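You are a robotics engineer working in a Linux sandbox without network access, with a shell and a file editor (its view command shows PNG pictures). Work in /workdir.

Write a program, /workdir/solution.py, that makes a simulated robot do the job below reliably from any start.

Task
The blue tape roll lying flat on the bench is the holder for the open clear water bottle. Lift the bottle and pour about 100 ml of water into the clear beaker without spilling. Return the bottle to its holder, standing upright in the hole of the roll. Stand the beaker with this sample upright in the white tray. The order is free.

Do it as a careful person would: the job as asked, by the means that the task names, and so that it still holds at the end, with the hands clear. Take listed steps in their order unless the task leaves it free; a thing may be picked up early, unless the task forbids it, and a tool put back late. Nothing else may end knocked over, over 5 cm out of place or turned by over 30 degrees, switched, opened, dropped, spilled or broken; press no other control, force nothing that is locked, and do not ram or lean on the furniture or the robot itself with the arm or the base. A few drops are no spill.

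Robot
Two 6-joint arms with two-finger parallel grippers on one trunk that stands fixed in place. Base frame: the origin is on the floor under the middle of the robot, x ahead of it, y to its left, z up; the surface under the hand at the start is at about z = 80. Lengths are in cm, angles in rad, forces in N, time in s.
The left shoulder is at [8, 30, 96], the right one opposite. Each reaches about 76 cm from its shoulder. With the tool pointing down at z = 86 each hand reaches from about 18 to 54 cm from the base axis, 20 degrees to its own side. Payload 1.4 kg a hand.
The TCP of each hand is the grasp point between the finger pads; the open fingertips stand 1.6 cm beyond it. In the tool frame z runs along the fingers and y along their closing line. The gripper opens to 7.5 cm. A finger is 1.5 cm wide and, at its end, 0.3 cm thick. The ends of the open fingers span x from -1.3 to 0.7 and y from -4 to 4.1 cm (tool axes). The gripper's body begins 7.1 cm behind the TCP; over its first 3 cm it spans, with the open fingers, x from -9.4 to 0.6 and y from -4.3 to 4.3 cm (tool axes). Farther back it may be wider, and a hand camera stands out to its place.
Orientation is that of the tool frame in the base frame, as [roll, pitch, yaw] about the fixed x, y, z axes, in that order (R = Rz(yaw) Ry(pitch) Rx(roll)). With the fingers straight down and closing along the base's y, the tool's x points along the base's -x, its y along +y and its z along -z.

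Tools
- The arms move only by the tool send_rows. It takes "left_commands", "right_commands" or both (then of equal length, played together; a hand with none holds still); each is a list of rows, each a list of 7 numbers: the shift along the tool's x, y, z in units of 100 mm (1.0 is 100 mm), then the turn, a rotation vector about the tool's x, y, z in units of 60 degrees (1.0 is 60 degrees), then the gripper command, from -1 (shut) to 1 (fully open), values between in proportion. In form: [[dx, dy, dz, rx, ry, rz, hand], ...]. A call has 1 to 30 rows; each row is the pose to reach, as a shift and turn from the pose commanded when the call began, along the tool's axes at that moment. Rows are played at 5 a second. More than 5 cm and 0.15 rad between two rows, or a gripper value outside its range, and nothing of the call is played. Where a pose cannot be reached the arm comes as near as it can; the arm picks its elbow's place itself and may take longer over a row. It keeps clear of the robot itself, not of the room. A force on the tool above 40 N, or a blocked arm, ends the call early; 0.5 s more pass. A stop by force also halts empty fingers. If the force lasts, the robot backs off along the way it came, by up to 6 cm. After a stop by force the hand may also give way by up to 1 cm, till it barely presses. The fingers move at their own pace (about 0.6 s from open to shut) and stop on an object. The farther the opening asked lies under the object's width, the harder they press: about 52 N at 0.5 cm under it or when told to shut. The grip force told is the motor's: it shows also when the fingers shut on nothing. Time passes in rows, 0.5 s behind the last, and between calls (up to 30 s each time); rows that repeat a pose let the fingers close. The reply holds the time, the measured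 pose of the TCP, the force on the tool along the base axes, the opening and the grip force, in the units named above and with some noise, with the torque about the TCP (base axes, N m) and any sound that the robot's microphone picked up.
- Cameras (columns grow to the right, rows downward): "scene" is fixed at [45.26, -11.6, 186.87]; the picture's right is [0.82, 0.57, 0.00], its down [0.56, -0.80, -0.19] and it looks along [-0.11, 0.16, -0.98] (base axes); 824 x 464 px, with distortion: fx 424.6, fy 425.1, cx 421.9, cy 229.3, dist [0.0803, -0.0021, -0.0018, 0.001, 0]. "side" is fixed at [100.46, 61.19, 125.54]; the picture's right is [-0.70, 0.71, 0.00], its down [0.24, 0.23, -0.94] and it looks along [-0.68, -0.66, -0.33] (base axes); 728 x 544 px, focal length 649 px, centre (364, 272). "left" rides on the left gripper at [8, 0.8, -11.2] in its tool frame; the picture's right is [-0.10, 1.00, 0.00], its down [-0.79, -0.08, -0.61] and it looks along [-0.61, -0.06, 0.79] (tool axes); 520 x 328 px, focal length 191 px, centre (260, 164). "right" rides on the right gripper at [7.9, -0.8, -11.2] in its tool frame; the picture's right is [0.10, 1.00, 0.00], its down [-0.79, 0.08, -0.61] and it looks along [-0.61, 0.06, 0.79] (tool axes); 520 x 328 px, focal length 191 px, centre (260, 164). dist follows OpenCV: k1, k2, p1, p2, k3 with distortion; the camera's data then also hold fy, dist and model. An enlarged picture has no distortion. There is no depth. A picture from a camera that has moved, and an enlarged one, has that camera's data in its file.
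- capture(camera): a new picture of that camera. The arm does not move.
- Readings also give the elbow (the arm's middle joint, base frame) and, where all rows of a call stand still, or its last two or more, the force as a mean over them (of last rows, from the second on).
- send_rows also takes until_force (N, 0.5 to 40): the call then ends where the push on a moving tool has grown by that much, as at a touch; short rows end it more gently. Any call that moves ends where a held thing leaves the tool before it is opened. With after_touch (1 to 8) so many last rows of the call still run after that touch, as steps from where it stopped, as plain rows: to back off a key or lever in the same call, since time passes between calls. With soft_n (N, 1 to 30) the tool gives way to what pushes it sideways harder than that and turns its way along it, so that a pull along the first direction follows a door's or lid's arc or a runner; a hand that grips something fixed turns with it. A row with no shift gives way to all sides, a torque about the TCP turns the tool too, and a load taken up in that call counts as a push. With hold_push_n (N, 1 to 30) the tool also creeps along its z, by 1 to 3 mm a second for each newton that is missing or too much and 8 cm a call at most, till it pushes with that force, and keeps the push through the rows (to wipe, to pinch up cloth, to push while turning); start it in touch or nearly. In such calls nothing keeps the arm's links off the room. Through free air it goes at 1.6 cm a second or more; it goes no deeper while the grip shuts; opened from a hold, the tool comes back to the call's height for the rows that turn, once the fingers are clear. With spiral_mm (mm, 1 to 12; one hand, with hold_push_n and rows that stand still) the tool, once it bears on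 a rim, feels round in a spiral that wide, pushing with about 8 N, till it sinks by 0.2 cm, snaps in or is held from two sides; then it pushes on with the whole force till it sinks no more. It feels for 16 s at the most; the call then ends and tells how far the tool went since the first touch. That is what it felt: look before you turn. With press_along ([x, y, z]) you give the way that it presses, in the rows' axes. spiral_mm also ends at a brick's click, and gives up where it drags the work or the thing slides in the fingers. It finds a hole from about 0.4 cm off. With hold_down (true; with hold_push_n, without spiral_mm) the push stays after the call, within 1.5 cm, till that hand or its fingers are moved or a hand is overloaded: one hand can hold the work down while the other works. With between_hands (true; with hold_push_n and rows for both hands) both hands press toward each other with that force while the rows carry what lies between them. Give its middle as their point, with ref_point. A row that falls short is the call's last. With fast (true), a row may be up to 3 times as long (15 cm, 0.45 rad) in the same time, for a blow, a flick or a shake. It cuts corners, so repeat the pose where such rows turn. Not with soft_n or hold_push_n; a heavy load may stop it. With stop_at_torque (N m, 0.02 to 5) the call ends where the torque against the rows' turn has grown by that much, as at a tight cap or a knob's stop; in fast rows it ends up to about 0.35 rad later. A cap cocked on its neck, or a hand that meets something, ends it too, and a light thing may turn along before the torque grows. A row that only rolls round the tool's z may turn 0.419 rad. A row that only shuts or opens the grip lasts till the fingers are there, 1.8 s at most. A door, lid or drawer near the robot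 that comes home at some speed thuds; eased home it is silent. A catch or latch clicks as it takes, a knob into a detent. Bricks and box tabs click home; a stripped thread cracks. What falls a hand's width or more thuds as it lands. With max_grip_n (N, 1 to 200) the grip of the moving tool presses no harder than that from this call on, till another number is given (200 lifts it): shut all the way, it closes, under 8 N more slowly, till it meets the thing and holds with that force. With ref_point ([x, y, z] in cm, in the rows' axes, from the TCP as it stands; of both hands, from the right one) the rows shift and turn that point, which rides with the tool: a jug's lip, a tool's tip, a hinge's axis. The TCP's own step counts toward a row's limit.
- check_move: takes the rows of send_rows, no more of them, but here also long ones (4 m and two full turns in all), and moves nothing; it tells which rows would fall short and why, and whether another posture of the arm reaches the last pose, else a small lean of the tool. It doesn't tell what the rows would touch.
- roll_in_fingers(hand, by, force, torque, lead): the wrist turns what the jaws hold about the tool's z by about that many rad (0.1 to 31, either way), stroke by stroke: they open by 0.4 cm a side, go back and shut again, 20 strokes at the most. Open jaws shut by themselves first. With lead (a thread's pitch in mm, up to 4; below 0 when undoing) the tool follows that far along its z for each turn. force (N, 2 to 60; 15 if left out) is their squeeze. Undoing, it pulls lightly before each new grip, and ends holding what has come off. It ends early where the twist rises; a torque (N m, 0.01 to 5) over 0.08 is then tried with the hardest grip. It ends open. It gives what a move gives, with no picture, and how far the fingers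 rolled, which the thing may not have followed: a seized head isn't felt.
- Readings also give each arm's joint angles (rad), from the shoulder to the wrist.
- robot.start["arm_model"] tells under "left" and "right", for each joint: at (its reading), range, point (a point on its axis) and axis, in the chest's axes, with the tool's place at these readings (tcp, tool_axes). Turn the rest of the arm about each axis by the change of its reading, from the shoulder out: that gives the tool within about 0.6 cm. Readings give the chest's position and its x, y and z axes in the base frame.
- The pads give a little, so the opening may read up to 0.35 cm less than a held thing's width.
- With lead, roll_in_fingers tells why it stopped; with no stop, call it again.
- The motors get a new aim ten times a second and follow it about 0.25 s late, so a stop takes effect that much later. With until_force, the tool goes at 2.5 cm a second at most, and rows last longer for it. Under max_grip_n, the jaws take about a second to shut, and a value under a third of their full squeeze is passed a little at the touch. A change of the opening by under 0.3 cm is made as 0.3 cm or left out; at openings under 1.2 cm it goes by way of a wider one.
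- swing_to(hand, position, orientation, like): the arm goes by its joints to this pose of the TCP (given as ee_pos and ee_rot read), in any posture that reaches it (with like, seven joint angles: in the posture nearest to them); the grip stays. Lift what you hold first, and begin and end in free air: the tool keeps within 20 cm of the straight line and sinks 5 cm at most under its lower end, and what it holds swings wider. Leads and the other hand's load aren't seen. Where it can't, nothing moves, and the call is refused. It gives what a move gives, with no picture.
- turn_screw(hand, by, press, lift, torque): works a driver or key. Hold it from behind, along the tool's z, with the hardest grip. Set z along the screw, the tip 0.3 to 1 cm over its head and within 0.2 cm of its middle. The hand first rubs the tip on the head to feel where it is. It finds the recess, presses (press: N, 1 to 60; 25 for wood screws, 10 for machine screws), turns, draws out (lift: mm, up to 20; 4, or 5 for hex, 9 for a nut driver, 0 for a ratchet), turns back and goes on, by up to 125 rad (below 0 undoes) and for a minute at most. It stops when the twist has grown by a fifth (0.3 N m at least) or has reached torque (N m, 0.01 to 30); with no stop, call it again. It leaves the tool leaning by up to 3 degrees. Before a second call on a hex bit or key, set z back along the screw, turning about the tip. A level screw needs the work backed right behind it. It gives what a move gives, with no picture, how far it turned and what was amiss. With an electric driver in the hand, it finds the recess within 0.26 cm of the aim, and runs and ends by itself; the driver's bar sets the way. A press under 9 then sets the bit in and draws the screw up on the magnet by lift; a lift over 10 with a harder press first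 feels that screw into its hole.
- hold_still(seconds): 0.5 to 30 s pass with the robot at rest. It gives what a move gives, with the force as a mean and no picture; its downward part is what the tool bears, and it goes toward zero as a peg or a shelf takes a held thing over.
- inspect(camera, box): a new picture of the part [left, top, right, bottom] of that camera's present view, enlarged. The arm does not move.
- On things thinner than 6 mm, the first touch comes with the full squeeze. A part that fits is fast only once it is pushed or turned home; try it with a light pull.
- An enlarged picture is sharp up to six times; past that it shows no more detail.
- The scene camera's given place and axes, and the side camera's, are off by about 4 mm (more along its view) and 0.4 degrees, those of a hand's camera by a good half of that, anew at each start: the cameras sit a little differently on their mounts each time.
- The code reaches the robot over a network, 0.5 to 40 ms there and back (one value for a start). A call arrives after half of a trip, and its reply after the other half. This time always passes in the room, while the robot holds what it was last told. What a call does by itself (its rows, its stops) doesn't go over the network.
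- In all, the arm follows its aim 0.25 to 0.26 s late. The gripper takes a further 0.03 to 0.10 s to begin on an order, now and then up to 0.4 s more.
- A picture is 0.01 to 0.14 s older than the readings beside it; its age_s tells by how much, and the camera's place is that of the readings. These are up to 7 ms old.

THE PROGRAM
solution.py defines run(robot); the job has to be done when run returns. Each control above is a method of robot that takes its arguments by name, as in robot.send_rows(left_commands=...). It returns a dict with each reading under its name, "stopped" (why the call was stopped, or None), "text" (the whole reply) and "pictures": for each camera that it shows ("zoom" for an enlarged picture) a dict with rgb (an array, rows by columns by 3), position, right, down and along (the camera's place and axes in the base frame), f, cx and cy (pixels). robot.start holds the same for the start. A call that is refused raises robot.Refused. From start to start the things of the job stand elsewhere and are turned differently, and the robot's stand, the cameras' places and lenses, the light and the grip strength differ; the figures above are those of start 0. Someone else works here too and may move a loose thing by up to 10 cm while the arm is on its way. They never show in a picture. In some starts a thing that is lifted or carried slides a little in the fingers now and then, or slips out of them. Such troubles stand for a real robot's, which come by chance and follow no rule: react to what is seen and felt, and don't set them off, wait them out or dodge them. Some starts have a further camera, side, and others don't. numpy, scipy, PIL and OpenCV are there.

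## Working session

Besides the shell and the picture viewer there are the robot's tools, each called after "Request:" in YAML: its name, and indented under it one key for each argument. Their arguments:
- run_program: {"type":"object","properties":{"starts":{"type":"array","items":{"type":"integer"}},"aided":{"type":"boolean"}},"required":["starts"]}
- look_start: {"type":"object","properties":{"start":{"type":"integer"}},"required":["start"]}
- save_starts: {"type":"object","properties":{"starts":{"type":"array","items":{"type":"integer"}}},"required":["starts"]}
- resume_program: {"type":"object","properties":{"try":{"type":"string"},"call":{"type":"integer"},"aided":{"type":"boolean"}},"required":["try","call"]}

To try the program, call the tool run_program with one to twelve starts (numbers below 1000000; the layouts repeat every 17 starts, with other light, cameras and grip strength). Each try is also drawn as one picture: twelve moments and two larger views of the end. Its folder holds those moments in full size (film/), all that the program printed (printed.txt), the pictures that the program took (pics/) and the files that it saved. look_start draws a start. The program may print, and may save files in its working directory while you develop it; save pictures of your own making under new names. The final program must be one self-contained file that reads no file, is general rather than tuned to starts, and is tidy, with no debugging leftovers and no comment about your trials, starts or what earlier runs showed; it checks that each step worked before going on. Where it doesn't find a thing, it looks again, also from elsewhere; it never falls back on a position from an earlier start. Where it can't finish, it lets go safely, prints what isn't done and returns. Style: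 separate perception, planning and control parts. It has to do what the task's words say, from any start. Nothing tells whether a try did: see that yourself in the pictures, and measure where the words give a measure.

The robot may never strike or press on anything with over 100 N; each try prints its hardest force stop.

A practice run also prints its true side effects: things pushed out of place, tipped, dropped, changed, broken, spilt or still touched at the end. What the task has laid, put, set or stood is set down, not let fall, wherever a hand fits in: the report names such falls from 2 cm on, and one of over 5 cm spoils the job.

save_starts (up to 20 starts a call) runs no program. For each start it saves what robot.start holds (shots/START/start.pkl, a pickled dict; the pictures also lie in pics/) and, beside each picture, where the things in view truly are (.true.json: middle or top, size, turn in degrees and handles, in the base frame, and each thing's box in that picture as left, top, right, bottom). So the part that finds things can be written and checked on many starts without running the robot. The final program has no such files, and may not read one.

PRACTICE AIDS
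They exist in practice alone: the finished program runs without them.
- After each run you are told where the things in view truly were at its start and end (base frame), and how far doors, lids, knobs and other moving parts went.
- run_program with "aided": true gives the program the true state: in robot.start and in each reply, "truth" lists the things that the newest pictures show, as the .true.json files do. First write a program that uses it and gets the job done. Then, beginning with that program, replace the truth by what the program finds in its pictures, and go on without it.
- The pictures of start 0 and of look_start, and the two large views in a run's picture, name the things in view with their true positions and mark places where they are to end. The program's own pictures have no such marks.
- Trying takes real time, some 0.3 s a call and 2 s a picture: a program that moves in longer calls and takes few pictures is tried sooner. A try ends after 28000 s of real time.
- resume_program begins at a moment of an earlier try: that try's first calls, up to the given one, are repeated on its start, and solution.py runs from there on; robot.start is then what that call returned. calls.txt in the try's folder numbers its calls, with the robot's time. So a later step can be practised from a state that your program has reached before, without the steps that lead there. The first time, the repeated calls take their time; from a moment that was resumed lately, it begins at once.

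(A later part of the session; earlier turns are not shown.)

```bash
cd /workdir && cat src/a_geometry.py src/b_vision.py
```

```text
"""Pour 100 ml from the bottle into the beaker, put the bottle back in its roll, stand the beaker in the tray.

Lengths are in cm, angles in rad, forces in N and volumes in ml. A pose is a 4 x 4 matrix.
"""
import copy
from dataclasses import dataclass

import cv2
import numpy as np
from scipy import ndimage
from scipy.spatial.transform import Rotation

# ======================================================================================================
# The things of the job, and geometry
# ======================================================================================================

SAMPLE_ML = 100.0
BENCH_Z = 80.0

ROLL_RADIUS, ROLL_CORE_RADIUS, ROLL_HOLE_RADIUS, ROLL_HEIGHT = 5.6, 4.1, 3.8, 2.5
BOTTLE_RADIUS, BOTTLE_HEIGHT, BOTTLE_SHOULDER, MOUTH_RADIUS = 3.4, 16.8, 11.7, 1.35
COLLAR_RADIUS, COLLAR_HEIGHT = 1.55, 15.05          # the blue ring on the bottle's neck
BEAKER_RADIUS, BEAKER_HEIGHT = 3.4, 9.5
RIM_RADIUS, RIM_HEIGHT = 3.43, 9.38                 # the middle of the beaker's glass bead
TRAY_HALF, TRAY_HEIGHT, TRAY_FLOOR = np.array([6.75, 5.75]), 3.5, 0.4

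UP = np.array([0.0, 0.0, 1.0])
deg = np.radians


class Trouble(Exception):
    """A step could not be done."""


def unit(v):
    return v / (np.linalg.norm(v, axis=-1, keepdims=True) + 1e-12)


def turn(vector):
    return Rotation.from_rotvec(vector).as_matrix()


def turn_vector(matrix):
    return Rotation.from_matrix(matrix).as_rotvec()


def make_pose(position=(0, 0, 0), axes=np.eye(3)):
    pose = np.eye(4)
    pose[:3, :3], pose[:3, 3] = axes, position
    return pose


def inverse(pose):
    return make_pose(-pose[:3, :3].T @ pose[:3, 3], pose[:3, :3].T)


def apply(pose, points):
    return np.asarray(points, float) @ pose[:3, :3].T + pose[:3, 3]


def shifted(pose, shift):
    return make_pose(pose[:3, 3] + shift, pose[:3, :3])


def between(a, b, share):
    axes = a[:3, :3] @ turn(share * turn_vector(a[:3, :3].T @ b[:3, :3]))
    return make_pose(a[:3, 3] + share * (b[:3, 3] - a[:3, 3]), axes)


def distance(a, b):
    return float(np.linalg.norm(np.asarray(a) - np.asarray(b)))


def heading(angle):
    return np.array([np.cos(angle), np.sin(angle), 0.0])


def bearing(vector):
    return float(np.arctan2(vector[1], vector[0]))


def spot(xy, height=0.0):
    """The point at a height over a place on the bench."""
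    return np.array([xy[0], xy[1], BENCH_Z + height])


def attitude(yaw, pitch, roll=0.0):
    """Tool axes with the fingers heading along yaw, dipped by pitch, and the hand's camera underneath."""
    z = heading(yaw) * np.cos(pitch) - UP * np.sin(pitch)
    y = heading(yaw + np.pi / 2)
    return np.column_stack([np.cross(y, z), y, z]) @ turn(roll * UP)


class Chain:
    """Kinematics of one arm in the base frame, over the joints that move."""

    def __init__(self, model, chest):
        self.moving = [i for i, axis in enumerate(model["axis"]) if np.linalg.norm(axis) > 0.5]
        self.rest = np.array(model["at"])[self.moving]
        self.low, self.high = np.array(model["range"])[self.moving].T
        self.points = apply(chest, np.array(model["point"])[self.moving])
        self.axes = unit(np.array(model["axis"])[self.moving] @ chest[:3, :3].T)
        axes = Rotation.from_matrix(np.array(model["tool_axes"]).T).as_matrix()
        self.tool = chest @ make_pose(model["tcp"], axes)

    def layout(self, joints):
        """The tool's pose, and a point on each joint's axis with its direction."""
        carried, points, axes = np.eye(4), [], []
        for point, axis, spin in zip(self.points, self.axes, turn(self.axes * (joints - self.rest)[:, None])):
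            points.append(apply(carried, point))
            axes.append(carried[:3, :3] @ axis)
            carried = carried @ make_pose(point - spin @ point, spin)
        return carried @ self.tool, np.array(points), np.array(axes)

    def pose(self, joints):
        return self.layout(joints)[0]

    def solve(self, goal, joints):
        """Joint angles for a pose, near the given ones, and by how much they miss it."""
        for _ in range(40):
            pose, points, axes = self.layout(joints)
            error = np.r_[goal[:3, 3] - pose[:3, 3], 20 * turn_vector(goal[:3, :3] @ pose[:3, :3].T)]
            if np.linalg.norm(error) < 0.002:
                break
            slope = np.vstack([np.cross(axes, pose[:3, 3] - points).T, 20 * axes.T])
            step = np.linalg.solve(slope.T @ slope + 0.5 * np.eye(len(joints)), slope.T @ error)
            joints = np.clip(joints + step / max(1, abs(step).max() / 0.3), self.low, self.high)
        return joints, float(np.linalg.norm(error))

    def room(self, joints):
        """How far the joints are from their nearest end."""
        return float(np.minimum(joints - self.low, self.high - joints).min())


# ======================================================================================================
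# Perception: pictures, and fitting the outlines of known shapes to them
# ======================================================================================================

class View:
    """A picture with its camera."""

    def __init__(self, picture):
        self.rgb = np.asarray(picture["rgb"])
        axes = np.column_stack([picture["right"], picture["down"], picture["along"]])
        self.pose = make_pose(picture["position"], Rotation.from_matrix(axes).as_matrix())
        self.focal = np.array([picture["f"], picture.get("fy") or picture["f"]], float)
        self.middle = np.array([picture["cx"], picture["cy"]]) - 0.5
        self.bend = picture.get("dist")
        self.size = np.array(self.rgb.shape[1::-1])
        self._maps = {}

    @property
    def eye(self):
        return self.pose[:3, 3]

    def placed(self, pose):
        """The same picture, taken to be seen from another pose."""
        other = copy.copy(self)
        other.pose = pose
        return other

    def depth(self, points):
        return np.maximum((points - self.eye) @ self.pose[:3, 2], 1.0)

    def project(self, points):
        flat = ((points - self.eye) @ self.pose[:3, :2]) / self.depth(points)[..., None]
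        if self.bend is not None:
            k1, k2, p1, p2, k3 = self.bend
            x, y = flat[..., 0], flat[..., 1]
            r2 = np.minimum(x * x + y * y, 4.0)
            swell = 1 + r2 * (k1 + r2 * (k2 + r2 * k3))
            flat = np.stack([x * swell + 2 * p1 * x * y + p2 * (r2 + 2 * x * x),
                             y * swell + 2 * p2 * x * y + p1 * (r2 + 2 * y * y)], -1)
        return self.middle + self.focal * flat

    def map(self, name):
        """One number for each pixel, little changed by exposure: 'light' (a logarithm), 'blue' or 'yellow'."""
        if name not in self._maps:
            red, green, blue = cv2.split(cv2.GaussianBlur(self.rgb.astype(np.float32), (0, 0), 0.6))
            total = red + green + blue + 40
            if name == "light":
                self._maps[name] = np.log(total)
            elif name == "blue":
                self._maps[name] = (blue - (red + green) / 2) / total
            else:
                self._maps[name] = (np.minimum(red, green) - blue) / total
        return self._maps[name]

    def sample(self, name, pixels):
        """The map's values at these pixels; NaN outside the picture."""
        return ndimage.map_coordinates(self.map(name), [pixels[..., 1], pixels[..., 0]], order=1, cval=np.nan)


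@dataclass
class Outline:
    """Points of a shape that show in a view as a step or as a thin line in one of its maps."""
    view: View
    points: np.ndarray
    tangents: np.ndarray    # seen in the picture, the shape's inside is to the right of them
    map: str
    kind: str               # 'high inside', 'low inside', 'step', 'high line', 'low line' or 'line'
    contrast: float         # the least that counts
    blur: float = 0.05      # cm

    def trace(self):
        """Pixels of the points, outward normals there, and pixels to the cm."""
        pixels = self.view.project(self.points)
        along = unit(self.view.project(self.points + 0.01 * self.tangents) - pixels)
        return pixels, along[:, ::-1] * [-1, 1], self.view.focal[0] / self.view.depth(self.points)

    def response(self, reach):
        """Offsets (cm) along the normals, and how well the picture fits at each of them for each point."""
        pixels, normals, scale = self.trace()
        blur = max(self.blur, 0.8 / np.median(scale))
        step = blur / 2
        count = int(np.ceil(reach / step)) + 6
        offsets = np.arange(-count, count + 1) * step
        values = self.view.sample(self.map, pixels[:, None] + offsets[:, None] * (normals * scale[:, None])[:, None])
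        if "line" in self.kind:
            answer = -10 * ndimage.gaussian_filter1d(values, 2, order=2, mode="nearest", truncate=3.5)
            answer -= -10 * ndimage.gaussian_filter1d(np.ones(1), 2, order=2, mode="nearest", truncate=3.5) * values
        else:
            answer = -5 * ndimage.gaussian_filter1d(values, 2, order=1, mode="nearest", truncate=3)
        answer = np.nan_to_num(answer[:, 5:-5])
        return offsets[5:-5], {"high": answer, "low": -answer}.get(self.kind.split()[0], abs(answer))

    def measure(self, reach):
        """How far out (cm) the outline truly lies at each point, and whether it was seen there."""
        offsets, answer = self.response(reach)
        rows = np.arange(len(answer))
        peaks = (answer[:, 1:-1] >= answer[:, :-2]) & (answer[:, 1:-1] >= answer[:, 2:])
        merit = peaks * np.minimum(answer[:, 1:-1], 5 * self.contrast + 0.1 * answer[:, 1:-1])
        best = 1 + np.argmax(merit * (1 - 0.4 * (offsets[1:-1] / offsets[-1]) ** 2), 1)
        before, peak, after = (answer[rows, best + i] for i in (-1, 0, 1))
        fine = np.clip(0.5 * (before - after) / np.minimum(before - 2 * peak + after, -1e-9), -1, 1)
        return offsets[best] + fine * (offsets[1] - offsets[0]), (peak > self.contrast) & peaks[rows, best - 1]


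@dataclass
class Fit:
    values: np.ndarray
    spread: np.ndarray      # covariance
    seen: list              # for each outline, the share of its points that lie on it


def fit_outlines(outlines, prior, spread, reaches, start=None, noise=0.08):
    """Adjust the parameters of outlines(values), from a Gaussian prior, in ever narrower searches."""
    values = np.array(prior if start is None else start, float)
    stiffness = np.linalg.inv(spread)
    for reach in reaches:
        now = outlines(values)
        pixels, normals, scale = (np.concatenate(part) for part in zip(*(o.trace() for o in now)))
        offset, seen = (np.concatenate(part) for part in zip(*(o.measure(reach) for o in now)))
        slope = np.column_stack([
            ((np.concatenate([o.view.project(o.points) for o in outlines(values + 1e-4 * e)]) - pixels)
             * normals).sum(1) / scale / 1e-4 for e in np.eye(len(values))])
        step, miss = np.zeros(len(values)), offset
        for tolerance in np.geomspace(reach, max(reach / 5, noise / 2), 8):
            weight = seen / (1 + (miss / tolerance) ** 2) ** 2 / noise ** 2
            firmness = slope.T @ (slope * weight[:, None]) + stiffness
            step = np.linalg.solve(firmness, slope.T @ (weight * offset) + stiffness @ (prior - values))
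            miss = offset - slope @ step
        values = values + step
    good = np.split(seen & (abs(miss) < noise), np.cumsum([len(o.points) for o in now])[:-1])
    return Fit(values, np.linalg.inv(firmness), [float(g.mean()) for g in good])


def best_shift(outlines, reach):
    """The shift in the picture (cm at the shapes, right and down) that lays all the outlines best on it."""
    grid = np.arange(-reach, reach + 1e-6, 0.1)
    shifts = np.stack(np.meshgrid(grid, grid), -1).reshape(-1, 2)
    score = np.zeros(len(shifts))
    for outline in outlines:
        offsets, answer = outline.response(1.42 * reach)
        answer = ndimage.maximum_filter1d(np.clip(answer / outline.contrast, 0, 3),
                                          1 + 2 * int(0.1 / (offsets[1] - offsets[0])))
        index = np.rint((outline.trace()[1] @ shifts.T - offsets[0]) / (offsets[1] - offsets[0])).astype(int)
        score += np.take_along_axis(answer, np.clip(index, 0, len(offsets) - 1), 1).sum(0)
    return shifts[np.argmax(score)]


def circle(pose, radius, height, angles):
    """Points and tangents of a circle round the z axis of a pose."""
    flat = np.column_stack([np.cos(angles), np.sin(angles), 0 * angles])
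    return apply(pose, radius * flat + height * UP), np.cross(UP, flat) @ pose[:3, :3].T


def full_circle(count):
    return np.linspace(0, 2 * np.pi, count, endpoint=False)


def cylinder_parts(view, pose, radius, low, high, count):
    """The near arc of the foot, the far arc of the top and the two sides, as seen from above the foot."""
    eye = apply(inverse(pose), view.eye)
    facing, half = bearing(eye), np.arccos(min(0.99, radius / max(np.hypot(*eye[:2]), 1e-6)))
    spread = np.linspace(-0.95, 0.95, count)
    parts = [circle(pose, radius, low, facing + half * spread),
             circle(pose, radius, high, facing + np.pi + (np.pi - half) * spread)]
    heights = low + (high - low) * np.linspace(0.1, 0.9, max(4, int(3 * (high - low))))
    for side in (1, -1):
        points = apply(pose, radius * heading(facing + side * half) + heights[:, None] * UP)
        parts.append((points, np.tile(side * pose[:3, 2], (len(points), 1))))
    return parts


def joined(parts):
    return tuple(np.concatenate(part) for part in zip(*parts))


def roll_outlines(view, xy):
    pose = make_pose(spot(xy))
    outside = joined(cylinder_parts(view, pose, ROLL_RADIUS, 0, ROLL_HEIGHT, 32))
    core = circle(pose, ROLL_CORE_RADIUS, ROLL_HEIGHT, full_circle(40))
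    return [Outline(view, *outside, "blue", "high inside", 0.06),
            Outline(view, *core, "blue", "low inside", 0.1)]


def collar_outline(view, bottle):
    return Outline(view, *circle(bottle, COLLAR_RADIUS, COLLAR_HEIGHT, full_circle(32)), "blue", "high line", 0.025, 0.12)


def rim_outline(view, beaker):
    return Outline(view, *circle(beaker, RIM_RADIUS, RIM_HEIGHT, full_circle(64)), "light", "low line", 0.06, 0.09)


def finger_outlines(view):
    """The edges of the open fingers near their ends, for a view placed in the tool's frame."""
    inner = np.array([[0.24, 3.75, 1.5], [-0.12, 3.76, 1.5], [-0.4, 3.77, 1.5], [-0.68, 3.79, 1.5]])
    outer = np.array([[0.6, 4.16, 0.92], [0.6, 4.26, 0.37], [0.6, 4.4, -0.39], [0.6, 4.6, -1.31]])
    edge = np.vstack([inner[::-1], [[0.54, 3.98, 1.6]], outer])
    outlines = []
    for side in (1, -1):
        points = (edge * [1, side, 1])[::side]
        outlines.append(Outline(view, points, np.gradient(points, axis=0), "light", "low inside", 0.15))
    return outlines
```

```bash
cd /workdir && cat src/d_arm.py e6.py harness.py; cat mont.py tools.py
```

```text
# ======================================================================================================
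# Control: one soft arm
# ======================================================================================================

class Arm:
    """Moves a hand to true poses: makes up for sag under load, joint friction and the error of the readings."""

    GIVE = np.array([1 / 58, 1 / 58, 1 / 58, 1 / 10, 1 / 10, 1 / 10]) / 100    # rad per N cm
    FRICTION = np.array([3.5, 6.0, 5.5, 5.5, 5.0, 4.5]) / 1000                  # rad of command
    JITTER = 0.003                                                              # rad, of where a joint stops
    ERROR = np.r_[0.008, 0.01, 0.012, 0.035, 0.035, 0.045, 0.7, 0.7, 0.4]       # joints (rad), then base (cm)

    def __init__(self, robot, name):
        self.robot, self.name = robot, name
        start = robot.start
        chest = make_pose(start["chest position"], np.array(start["chest axes"]).T)
        self.chain = Chain(start["arm_model"][name], chest)
        self.read(start)
        self.aim = self.chain.pose(self.joints)     # the pose that the robot was last told
        self.wanted = self.joints
        self.way = np.zeros(6)                      # which way each joint last went
        self.trim = np.zeros(7)                     # each joint's standing offset, then the load's weight
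        self.trim_spread = np.diag([0.004 ** 2] * 6 + [0.0])
        self.load_point = np.zeros(3)               # the load's centre, in the tool's frame
        self.grip = 1.0
        self.error = np.zeros(9)
        self.error_spread = np.diag(self.ERROR ** 2)
        self.told_mount = inverse(self.aim) @ View(start["pictures"][name]).pose
        self.mount = self.told_mount

    def read(self, reply):
        name = self.name
        axes = Rotation.from_euler("xyz", reply[name + "_ee_rot"]).as_matrix()
        rough = np.array(reply[name + "_joint angles"])[self.chain.moving]
        self.joints, _ = self.chain.solve(make_pose(reply[name + "_ee_pos"], axes), rough)
        self.opening = reply[name + "_opening"]
        self.squeeze = reply[name + "_finger_force"]

    def pose(self, error=None, joints=None):
        """Where the hand truly is."""
        error = self.error if error is None else error
        return shifted(self.chain.pose((self.joints if joints is None else joints) + error[:6]), error[6:])

    def joints_for(self, pose, near):
        """The readings at which the hand truly has this pose, and by how much they miss it."""
        joints, miss = self.chain.solve(shifted(pose, -self.error[6:]), near + self.error[:6])
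        return joints - self.error[:6], miss

    @property
    def weight(self):
        return self.trim[6]

    def set_load(self, weight, doubt=0.0):
        self.trim[6] = weight
        self.trim_spread[6, :] = self.trim_spread[:, 6] = 0
        self.trim_spread[6, 6] = doubt ** 2

    def sag(self, joints):
        """How far each joint gives for each newton of load."""
        pose, points, axes = self.chain.layout(joints)
        return self.GIVE * (np.cross(axes, apply(pose, self.load_point) - points) @ -UP)

    def play(self, path, weights=None, hold=0, **options):
        """Go through joint angles, one set a row, bearing the given weights on the way."""
        aims = []
        for i, joints in enumerate(path):
            step = joints - self.wanted
            self.way = np.where(abs(step) > 0.0012, np.sign(step), self.way)
            self.wanted = np.where(abs(step) > 0.0012, joints, self.wanted)
            weight = self.weight if weights is None else weights[i]
            self.command = joints - self.trim[:6] - weight * self.sag(joints) + self.FRICTION * self.way
            self.command = np.clip(self.command, self.chain.low + 0.01, self.chain.high - 0.01)
            aims.append(self.chain.pose(self.command))
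        self.send(aims + aims[-1:] * hold, **options)

    def send(self, aims, **options):
        for first in range(0, len(aims), 30):
            rows = []
            for aim in aims[first:first + 30]:
                change = inverse(self.aim) @ aim
                rows.append([*(change[:3, 3] / 10).tolist(), *(turn_vector(change[:3, :3]) / deg(60)).tolist(), self.grip])
            reply = self.robot.send_rows(**{self.name + "_commands": rows}, **options)
            self.aim = aim
            self.read(reply)

    def learn(self):
        """At rest in free air: update the joints' offsets and the load's weight from where they stopped."""
        slope = np.column_stack([np.eye(6), self.sag(self.joints)])
        surprise = self.joints - (self.command - self.FRICTION * self.way) - slope @ self.trim
        spread = self.trim_spread + np.diag([0.0015 ** 2] * 6 + [0.0])
        gain = spread @ slope.T @ np.linalg.inv(slope @ spread @ slope.T + self.JITTER ** 2 * np.eye(6))
        self.trim = self.trim + gain @ surprise
        self.trim_spread = spread - gain @ slope @ spread

    def route(self, poses, pace):
        """Joint angles along straight lines through the poses, starting and ending gently."""
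        poses = [self.pose(joints=self.wanted), *poses]
        marks = np.cumsum([0] + [1e-6 + max(distance(a[:3, 3], b[:3, 3]),
                                            25 * np.linalg.norm(turn_vector(a[:3, :3].T @ b[:3, :3])))
                                 for a, b in zip(poses, poses[1:])])
        count = int(np.ceil(1.57 * marks[-1] / (0.2 * pace)))
        path, joints = [], self.wanted
        for mark in marks[-1] * (1 - np.cos(np.linspace(0, np.pi, count + 1)[1:])) / 2:
            leg = min(np.searchsorted(marks, mark) - 1, len(poses) - 2)
            share = (mark - marks[leg]) / (marks[leg + 1] - marks[leg])
            joints, miss = self.joints_for(between(poses[leg], poses[leg + 1], share), joints)
            if miss > 1.0:
                raise Trouble(f"the {self.name} hand cannot reach a place on its way")
            path.append(joints)
        return path

    def move(self, *poses, pace=14.0, within=None, hold=0):
        """Go through the poses in free air, at most at this pace (cm/s); then correct till within so many cm."""
        path = self.route(poses, pace)
        self.play(path, hold=hold)
        self.learn()
        for _ in range(6 if within else 0):
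            if distance(self.pose()[:3, 3], poses[-1][:3, 3]) < within:
                break
            self.wanted = self.joints
            self.play(path[-1:])
            self.learn()
        self.wanted = path[-1]

    def shift_load(self, pose, weight, pace=5.0):
        """Go to a pose while taking up a load, or while handing it over to what it stands on."""
        path = self.route([pose], pace)
        path += path[-1:] * max(0, 6 - len(path))
        self.play(path, weights=np.linspace(self.weight, weight, len(path)))
        self.set_load(weight)

    def set_grip(self, grip, force):
        self.grip = float(grip)
        self.send([self.aim] * 7, max_grip_n=force)

def hand_view(robot,arm,box=None):
    rep=robot.capture(camera=arm.name) if box is None else robot.inspect(camera=arm.name,box=box)
    return View(list(rep['pictures'].values())[0])
def box_for(view,points,margin=8):
    q=view.project(np.array(points));W,H=view.size
    return [int(v) for v in np.clip(np.r_[q.min(0)-margin,q.max(0)+margin],0,[W,H,W,H])]
def run(robot):
    global _R
    R,L=Arm(robot,'right'),Arm(robot,'left')
    roll,b,k=[np.array(truth(n)['centre']) for n in('masking tape','water bottle','lab beaker')]
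    for a in(R,L):
        v=View(robot.start['pictures'][a.name])
        f=fit_outlines(lambda x:finger_outlines(v.placed(shifted(a.told_mount,x))),np.zeros(3),np.eye(3)*.2**2,[.6,.4,.2,.2])
        a.mount=shifted(a.told_mount,f.values);note(a.name,f.values,f.seen)
    for a,s in((R,-1),(L,1)):
        p=a.pose()[:3,3];a.move(make_pose(p+[-2,2*s,11],attitude(0,deg(80))),make_pose([28,40*s,101],attitude(s*.4,deg(60))))
    yaw=bearing(b-[6,-30,0]);u=heading(yaw);G=make_pose(spot(b,7.5),attitude(yaw,deg(24)))
    R.move(shifted(G,-8*u+12*UP),shifted(G,-8*u+2*UP))
    def calib(first):
        v=hand_view(robot,R)
        def ol(e):
            w=v.placed(R.pose(e)@R.mount);return roll_outlines(w,roll)+[collar_outline(w,make_pose(spot(b)))]
        f=fit_outlines(ol,R.error,R.error_spread+np.diag((.15*R.ERROR)**2),[2.5,2,1.5,1,.6,.3,.2] if first else [.6,.3,.2])
        R.error,R.error_spread=f.values,f.spread;note('cal',np.degrees(f.values[:6]),f.values[6:],np.array(f.seen),R.pose()[:3,3]-R.pose(np.zeros(9))[:3,3])
    calib(1)
    for back in(5,2.5):
        R.move(shifted(G,-back*u),within=.15,pace=6);calib(0)
    R.move(G,within=.2,pace=4);note('at',R.pose()[:3,3]-G[:3,3])
    R.set_grip(-1,45);hand_view(robot,R);note(R.opening,R.squeeze,truth('bottle')['centre'])
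    held=inverse(R.pose())@make_pose(spot(b),turn(yaw*UP))
    def est(tag):
        P=R.pose()@held;t=truth('bottle');note(tag,apply(P,8.4*UP)-t['centre'],'tilt',np.degrees(np.arccos(P[2,2])),t['tilt'],'W',R.weight,R.opening,'trim',R.trim[:6]*1000)
    R.load_point=apply(held,4.3*UP);P=R.pose()
    R.shift_load(shifted(P,.5*UP),2.5);hand_view(robot,R);est('took')
    R.set_load(2.5,.5);R.move(shifted(P,4*UP),pace=5,within=.3);hand_view(robot,R);est('lift')
    hand_view(robot,R,[150,0,370,140])
    R.move(shifted(P,8*UP))
    yl=bearing(k-[6,30,0])-deg(20)
    def camera_pose(eye,yaw,pitch):
        A=attitude(yaw,pitch);return make_pose(eye-A@L.mount[:3,3],A)
    C=camera_pose(spot(k,10)-25*heading(yl),yl,deg(35))
    L.move(shifted(C,10*UP),C);lv=hand_view(robot,L)
    PITCH=deg(38)
    def pour_pose(th,lip):
        p=deg(24);Pw=p+(PITCH-p)*min(1,th/deg(60))
        phi=np.arccos(np.clip((np.cos(th)-np.sin(p)*np.sin(Pw))/np.cos(p)/np.cos(Pw),-1,1))
        yw=bearing(lip-[6,-30,0])
        for i in range(3):
            A=attitude(yw,Pw,-phi);ax=A@held[:3,2];dn=unit(-UP+ax*ax[2]+1e-6*heading(yw+1.57))
            T=make_pose(lip-MOUTH_RADIUS*dn-A@apply(held,BOTTLE_HEIGHT*UP),A)
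            yw=bearing(apply(T,[-4.35,0,0])-[6,-30,0])
        return T
    d=heading(bearing(k-[6,-30,0])+deg(95))
    R.move(*[pour_pose(deg(th),spot(k,z)+off*d) for th,off,z in((2,-11,24),(20,-8,22),(40,-4,18),(55,-1.5,15),(64,-.7,13.2))],pace=8,within=.3)
    R.load_point=apply(held,5.5*UP)
    box=box_for(lv,[spot(k,-1)+s*5*heading(yl+1.57) for s in(1,-1)]+[spot(k,16)],15)
    box2=box_for(lv,[spot(k,-1)+s*5*heading(yl+1.57) for s in(1,-1)]+[spot(k,5)],8)
    for th in range(68,90,2):
        R.trim_spread[6,6]+=.1**2
        R.move(pour_pose(deg(th),spot(k,12.6)-.5*d),hold=14)
        hand_view(robot,L,box);est(th);hand_view(robot,L,box2)
        if th in(70,84):
            hand_view(robot,R)
            for cn in('side','scene'):robot.inspect(camera=cn,box=box_for(View(robot.start['pictures'][cn]),[k+[a,c,e] for a in(-8,8) for c in(-12,5) for e in(-5,10)]))
    R.move(*[pour_pose(deg(th),spot(k,z)+off*d) for th,off,z in((64,-.7,13.2),(55,-1.5,15),(40,-4,18),(20,-8,22),(2,-11,24))],pace=8,within=.3)
    R.load_point=apply(held,3*UP)
    R.move(shifted(P,8*UP));hand_view(robot,L,box2);est('back')
    robot.inspect(camera='side',box=box_for(View(robot.start['pictures']['side']),[k+[a,c,e] for a in(-3,3) for c in(-3,3) for e in(-5,5)]))
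    for h,dist,pitch in((4,24,30),(7,24,35),(14,22,50),(19,18,65)):
        L.move(camera_pose(spot(k,h)-dist*heading(yl),yl,deg(pitch)));lv=hand_view(robot,L)
        hand_view(robot,L,box_for(lv,[spot(k,-1)+s*5*heading(yl+1.57) for s in(1,-1)]+[spot(k,10)],10))


# ---- development harness (never part of the final program) ----
import pickle as _pk, traceback as _tb
class _Rec:
    def __init__(s, r):
        s._r=r; s.start=r.start; s.Refused=r.Refused; s.log=[('start',{},s._strip(r.start))]
    def _strip(s,rep):
        d={k:v for k,v in rep.items() if k!='pictures'}
        d['pictures']={c:{k:v for k,v in p.items() if k!='rgb'} for c,p in rep.get('pictures',{}).items()}
        return d
    def __getattr__(s,n):
        def call(**kw):
            rep=getattr(s._r,n)(**kw); s.log.append((n,kw,s._strip(rep))); return rep
        return call
_R=None
def truth(name):
    for n,kw,rep in _R.log[::-1]:
        for t in rep.get('truth',[]):
            if t['name'].endswith(name) and 'centre' in t: return t
def note(*a):
    with np.printoptions(precision=2,suppress=True,linewidth=200):
        print(f'[{len(_R.log)-1}]',*[round(float(v),2) if isinstance(v,(float,np.floating)) else v for v in a],file=open('trace.txt','a'))
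_run=run
def run(robot):
    global _R
    _R=_Rec(robot)
    try: _run(_R)
    finally: _pk.dump(_R.log,open('log.pkl','wb'))
import cv2,sys,numpy as np
def mont(files,cols,out,w=None):
    ims=[cv2.imread(f) if isinstance(f,str) else f for f in files]
    if w: ims=[cv2.resize(i,(w,int(i.shape[0]*w/i.shape[1])),interpolation=cv2.INTER_AREA if w<i.shape[1] else cv2.INTER_CUBIC) for i in ims]
    H=max(i.shape[0] for i in ims);W=max(i.shape[1] for i in ims)
    rows=(len(ims)+cols-1)//cols
    M=np.zeros((rows*H,cols*W,3),np.uint8)
    for k,i in enumerate(ims):
        M[k//cols*H:k//cols*H+i.shape[0],k%cols*W:k%cols*W+i.shape[1]]=i
    cv2.imwrite(out,M)
if __name__=='__main__':
    mont(sys.argv[4:],int(sys.argv[2]),sys.argv[1],int(sys.argv[3]) or None)
import pickle,cv2,numpy as np,os
def load(d):
    L=pickle.load(open(d+'/log.pkl','rb'))
    for l in L:
        for c,p in l.get('pictures',{}).items():
            p['path']=d+'/'+p['file']
    return L
def pic(l):
    p=dict(list(l['pictures'].values())[0]);p['rgb']=cv2.imread(p['path'])[:,:,::-1].copy();return p
def proj(cam,P):
    d=np.array(P,float)-cam['position'];z=d@cam['along']
    return np.stack([cam['cx']+cam['f']*(d@cam['right'])/z,cam['cy']+cam['f']*(d@cam['down'])/z],-1)
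def rect(cam,o,u,v,ur,vr,s,grid=True):
    U,V=np.meshgrid(np.arange(ur[0],ur[1],1/s),np.arange(vr[1],vr[0],-1/s))
    q=proj(cam,np.array(o)+U[...,None]*u+V[...,None]*v).astype(np.float32)
    im=cv2.remap(cam['rgb'][:,:,::-1],q[...,0],q[...,1],cv2.INTER_CUBIC).copy()
    if grid:
        for a in range(int(ur[0]),int(ur[1])+1):
            for b in range(int(vr[0]),int(vr[1])+1):
                cv2.circle(im,(int((a-ur[0])*s),int((vr[1]-b)*s)),2 if a and b%5 else 3,(0,0,255) if a and b%5 else (0,200,0),-1)
    return im
def vrect(cam,o,ur,vr,s,grid=True):
    d=np.array(o)-cam['position'];u=np.cross(d,[0,0,1]);u/=np.linalg.norm(u)
    return rect(cam,o,u,np.array([0,0,1.]),ur,vr,s,grid)
```

```bash
cd /workdir && P=runs/007_start0/pics && python3 mont.py v/a.png 4 0 $P/025_left.png $P/033_zoom.png $P/036_zoom.png $P/043_zoom.png $P/046_zoom.png $P/050_zoom.png $P/053_zoom.png $P/057_zoom.png $P/060_zoom.png $P/064_zoom.png $P/070_zoom.png $P/074_zoom.png && python3 mont.py v/b.png 4 0 $P/034_zoom.png $P/037_zoom.png $P/044_zoom.png $P/047_zoom.png $P/051_zoom.png $P/054_zoom.png $P/058_zoom.png $P/061_zoom.png $P/065_zoom.png $P/071_zoom.png $P/075_zoom.png $P/083_zoom.png; cat runs/007_start0/printed.txt | tail -20
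```

```text
(no output)
```

View /workdir/v/a.png

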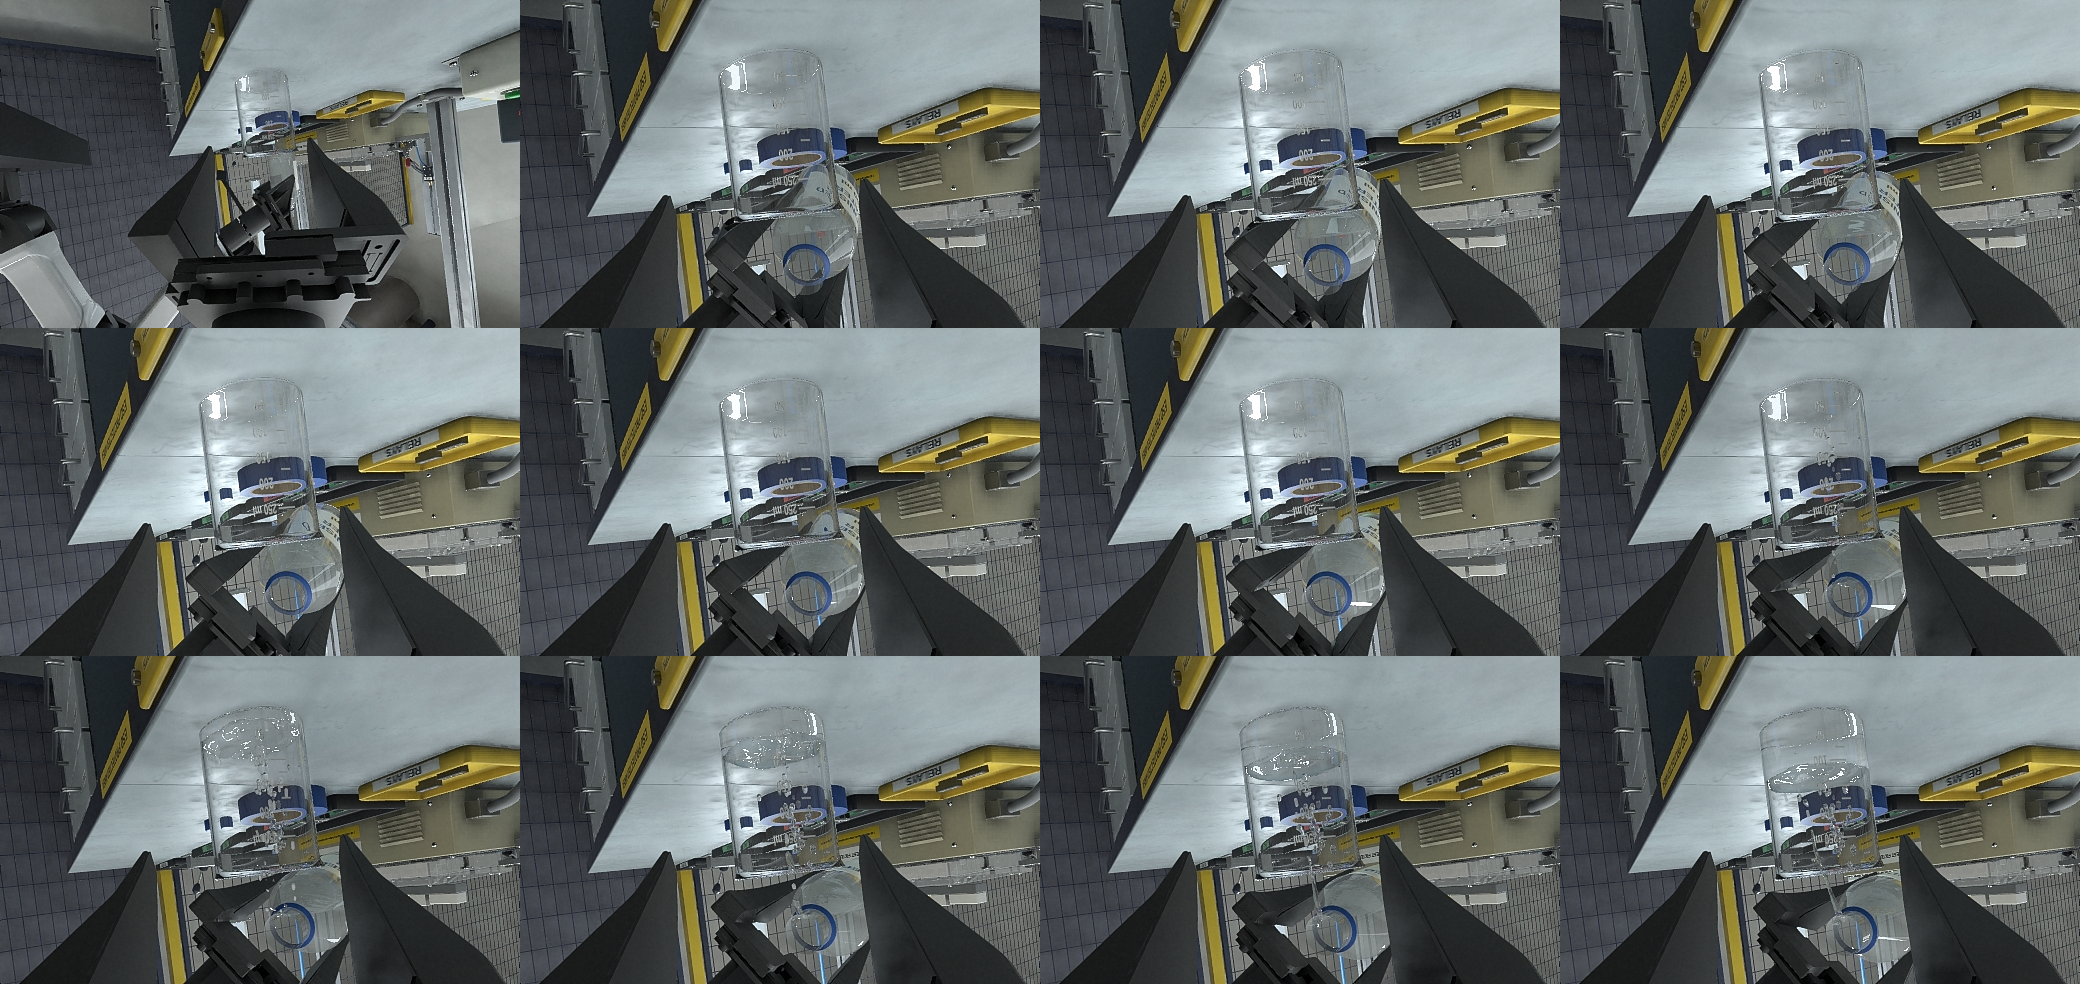

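View /workdir/v/b.png

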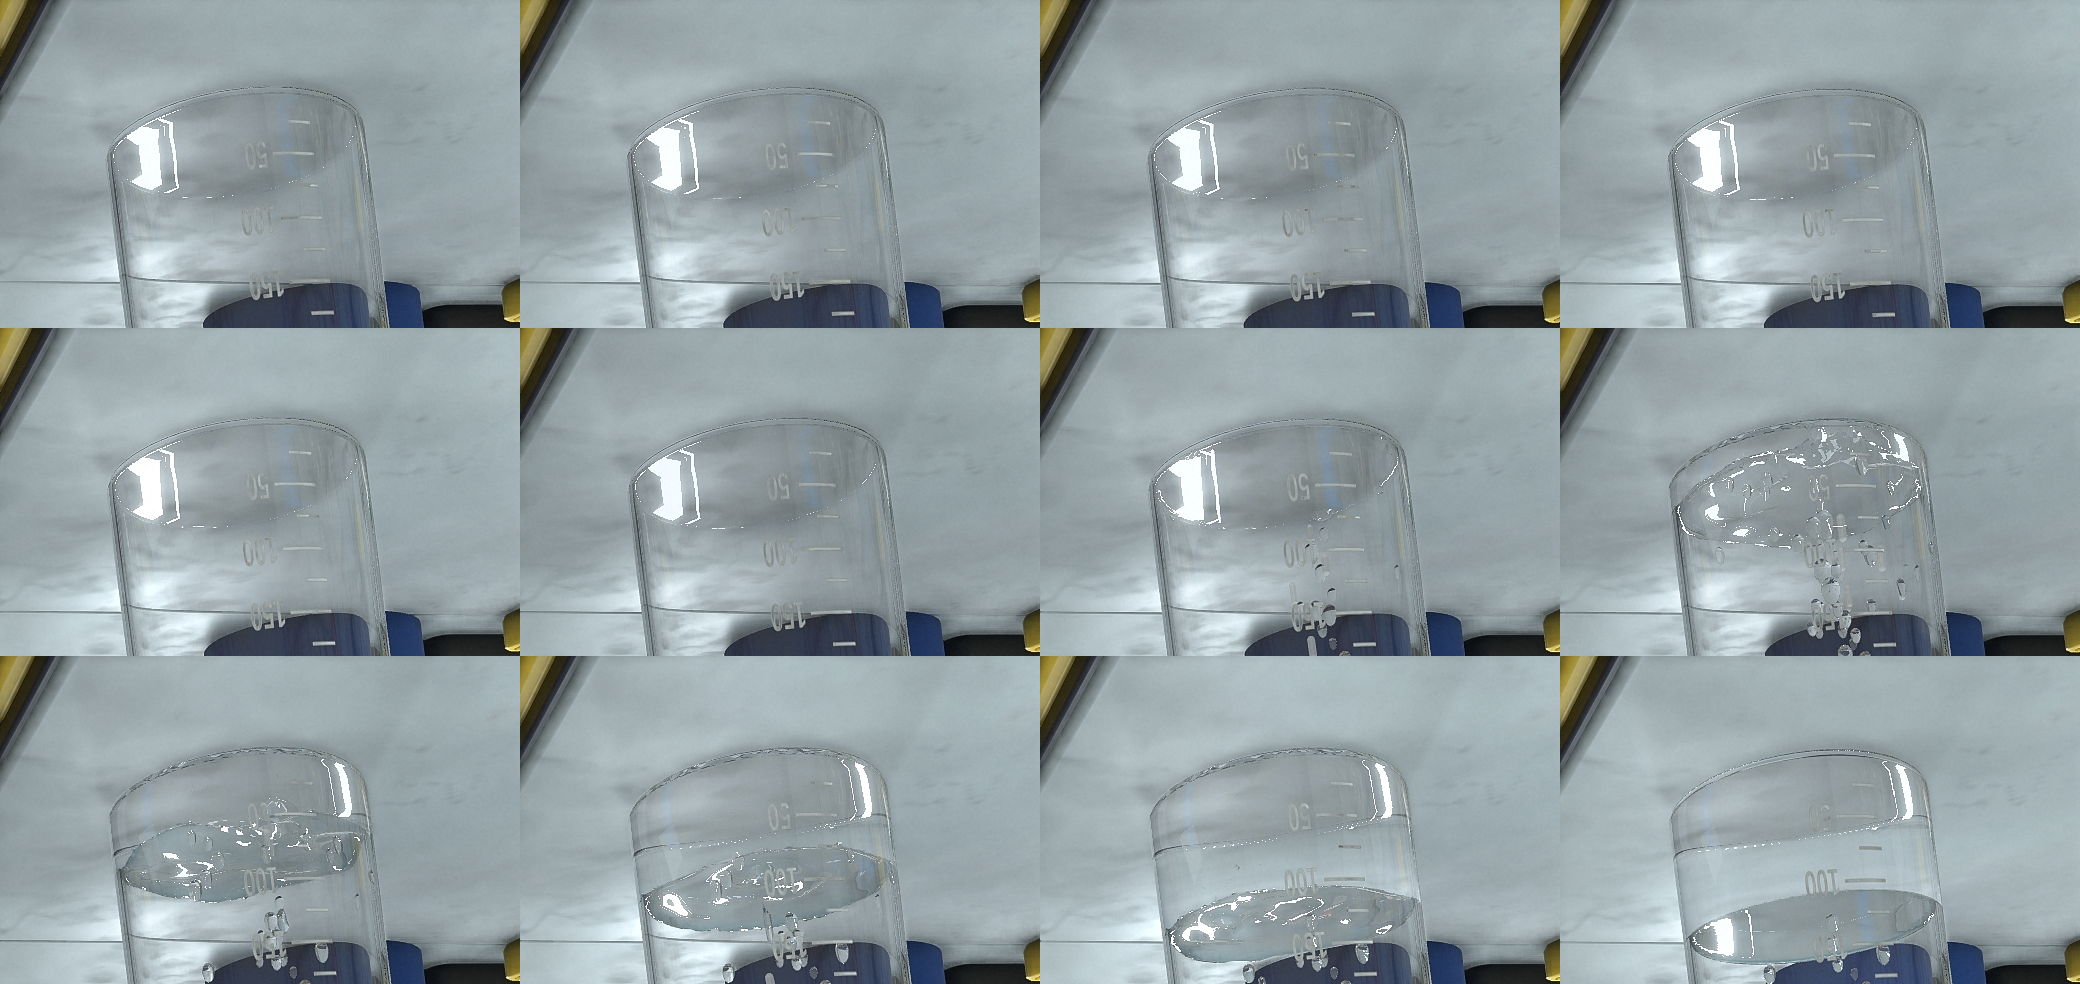

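```bash
cd /workdir && P=runs/007_start0/pics && python3 mont.py v/a.png 4 0 $P/086_left.png $P/089_left.png $P/093_left.png $P/096_left.png $P/087_zoom.png $P/090_zoom.png $P/094_zoom.png $P/097_zoom.png $P/019_right.png $P/020_zoom.png $P/038_right.png $P/066_right.png && python3 mont.py v/b.png 3 680 $P/039_zoom.png $P/067_zoom.png $P/084_zoom.png $P/040_zoom.png $P/068_zoom.png
```

```text
(no output)
```

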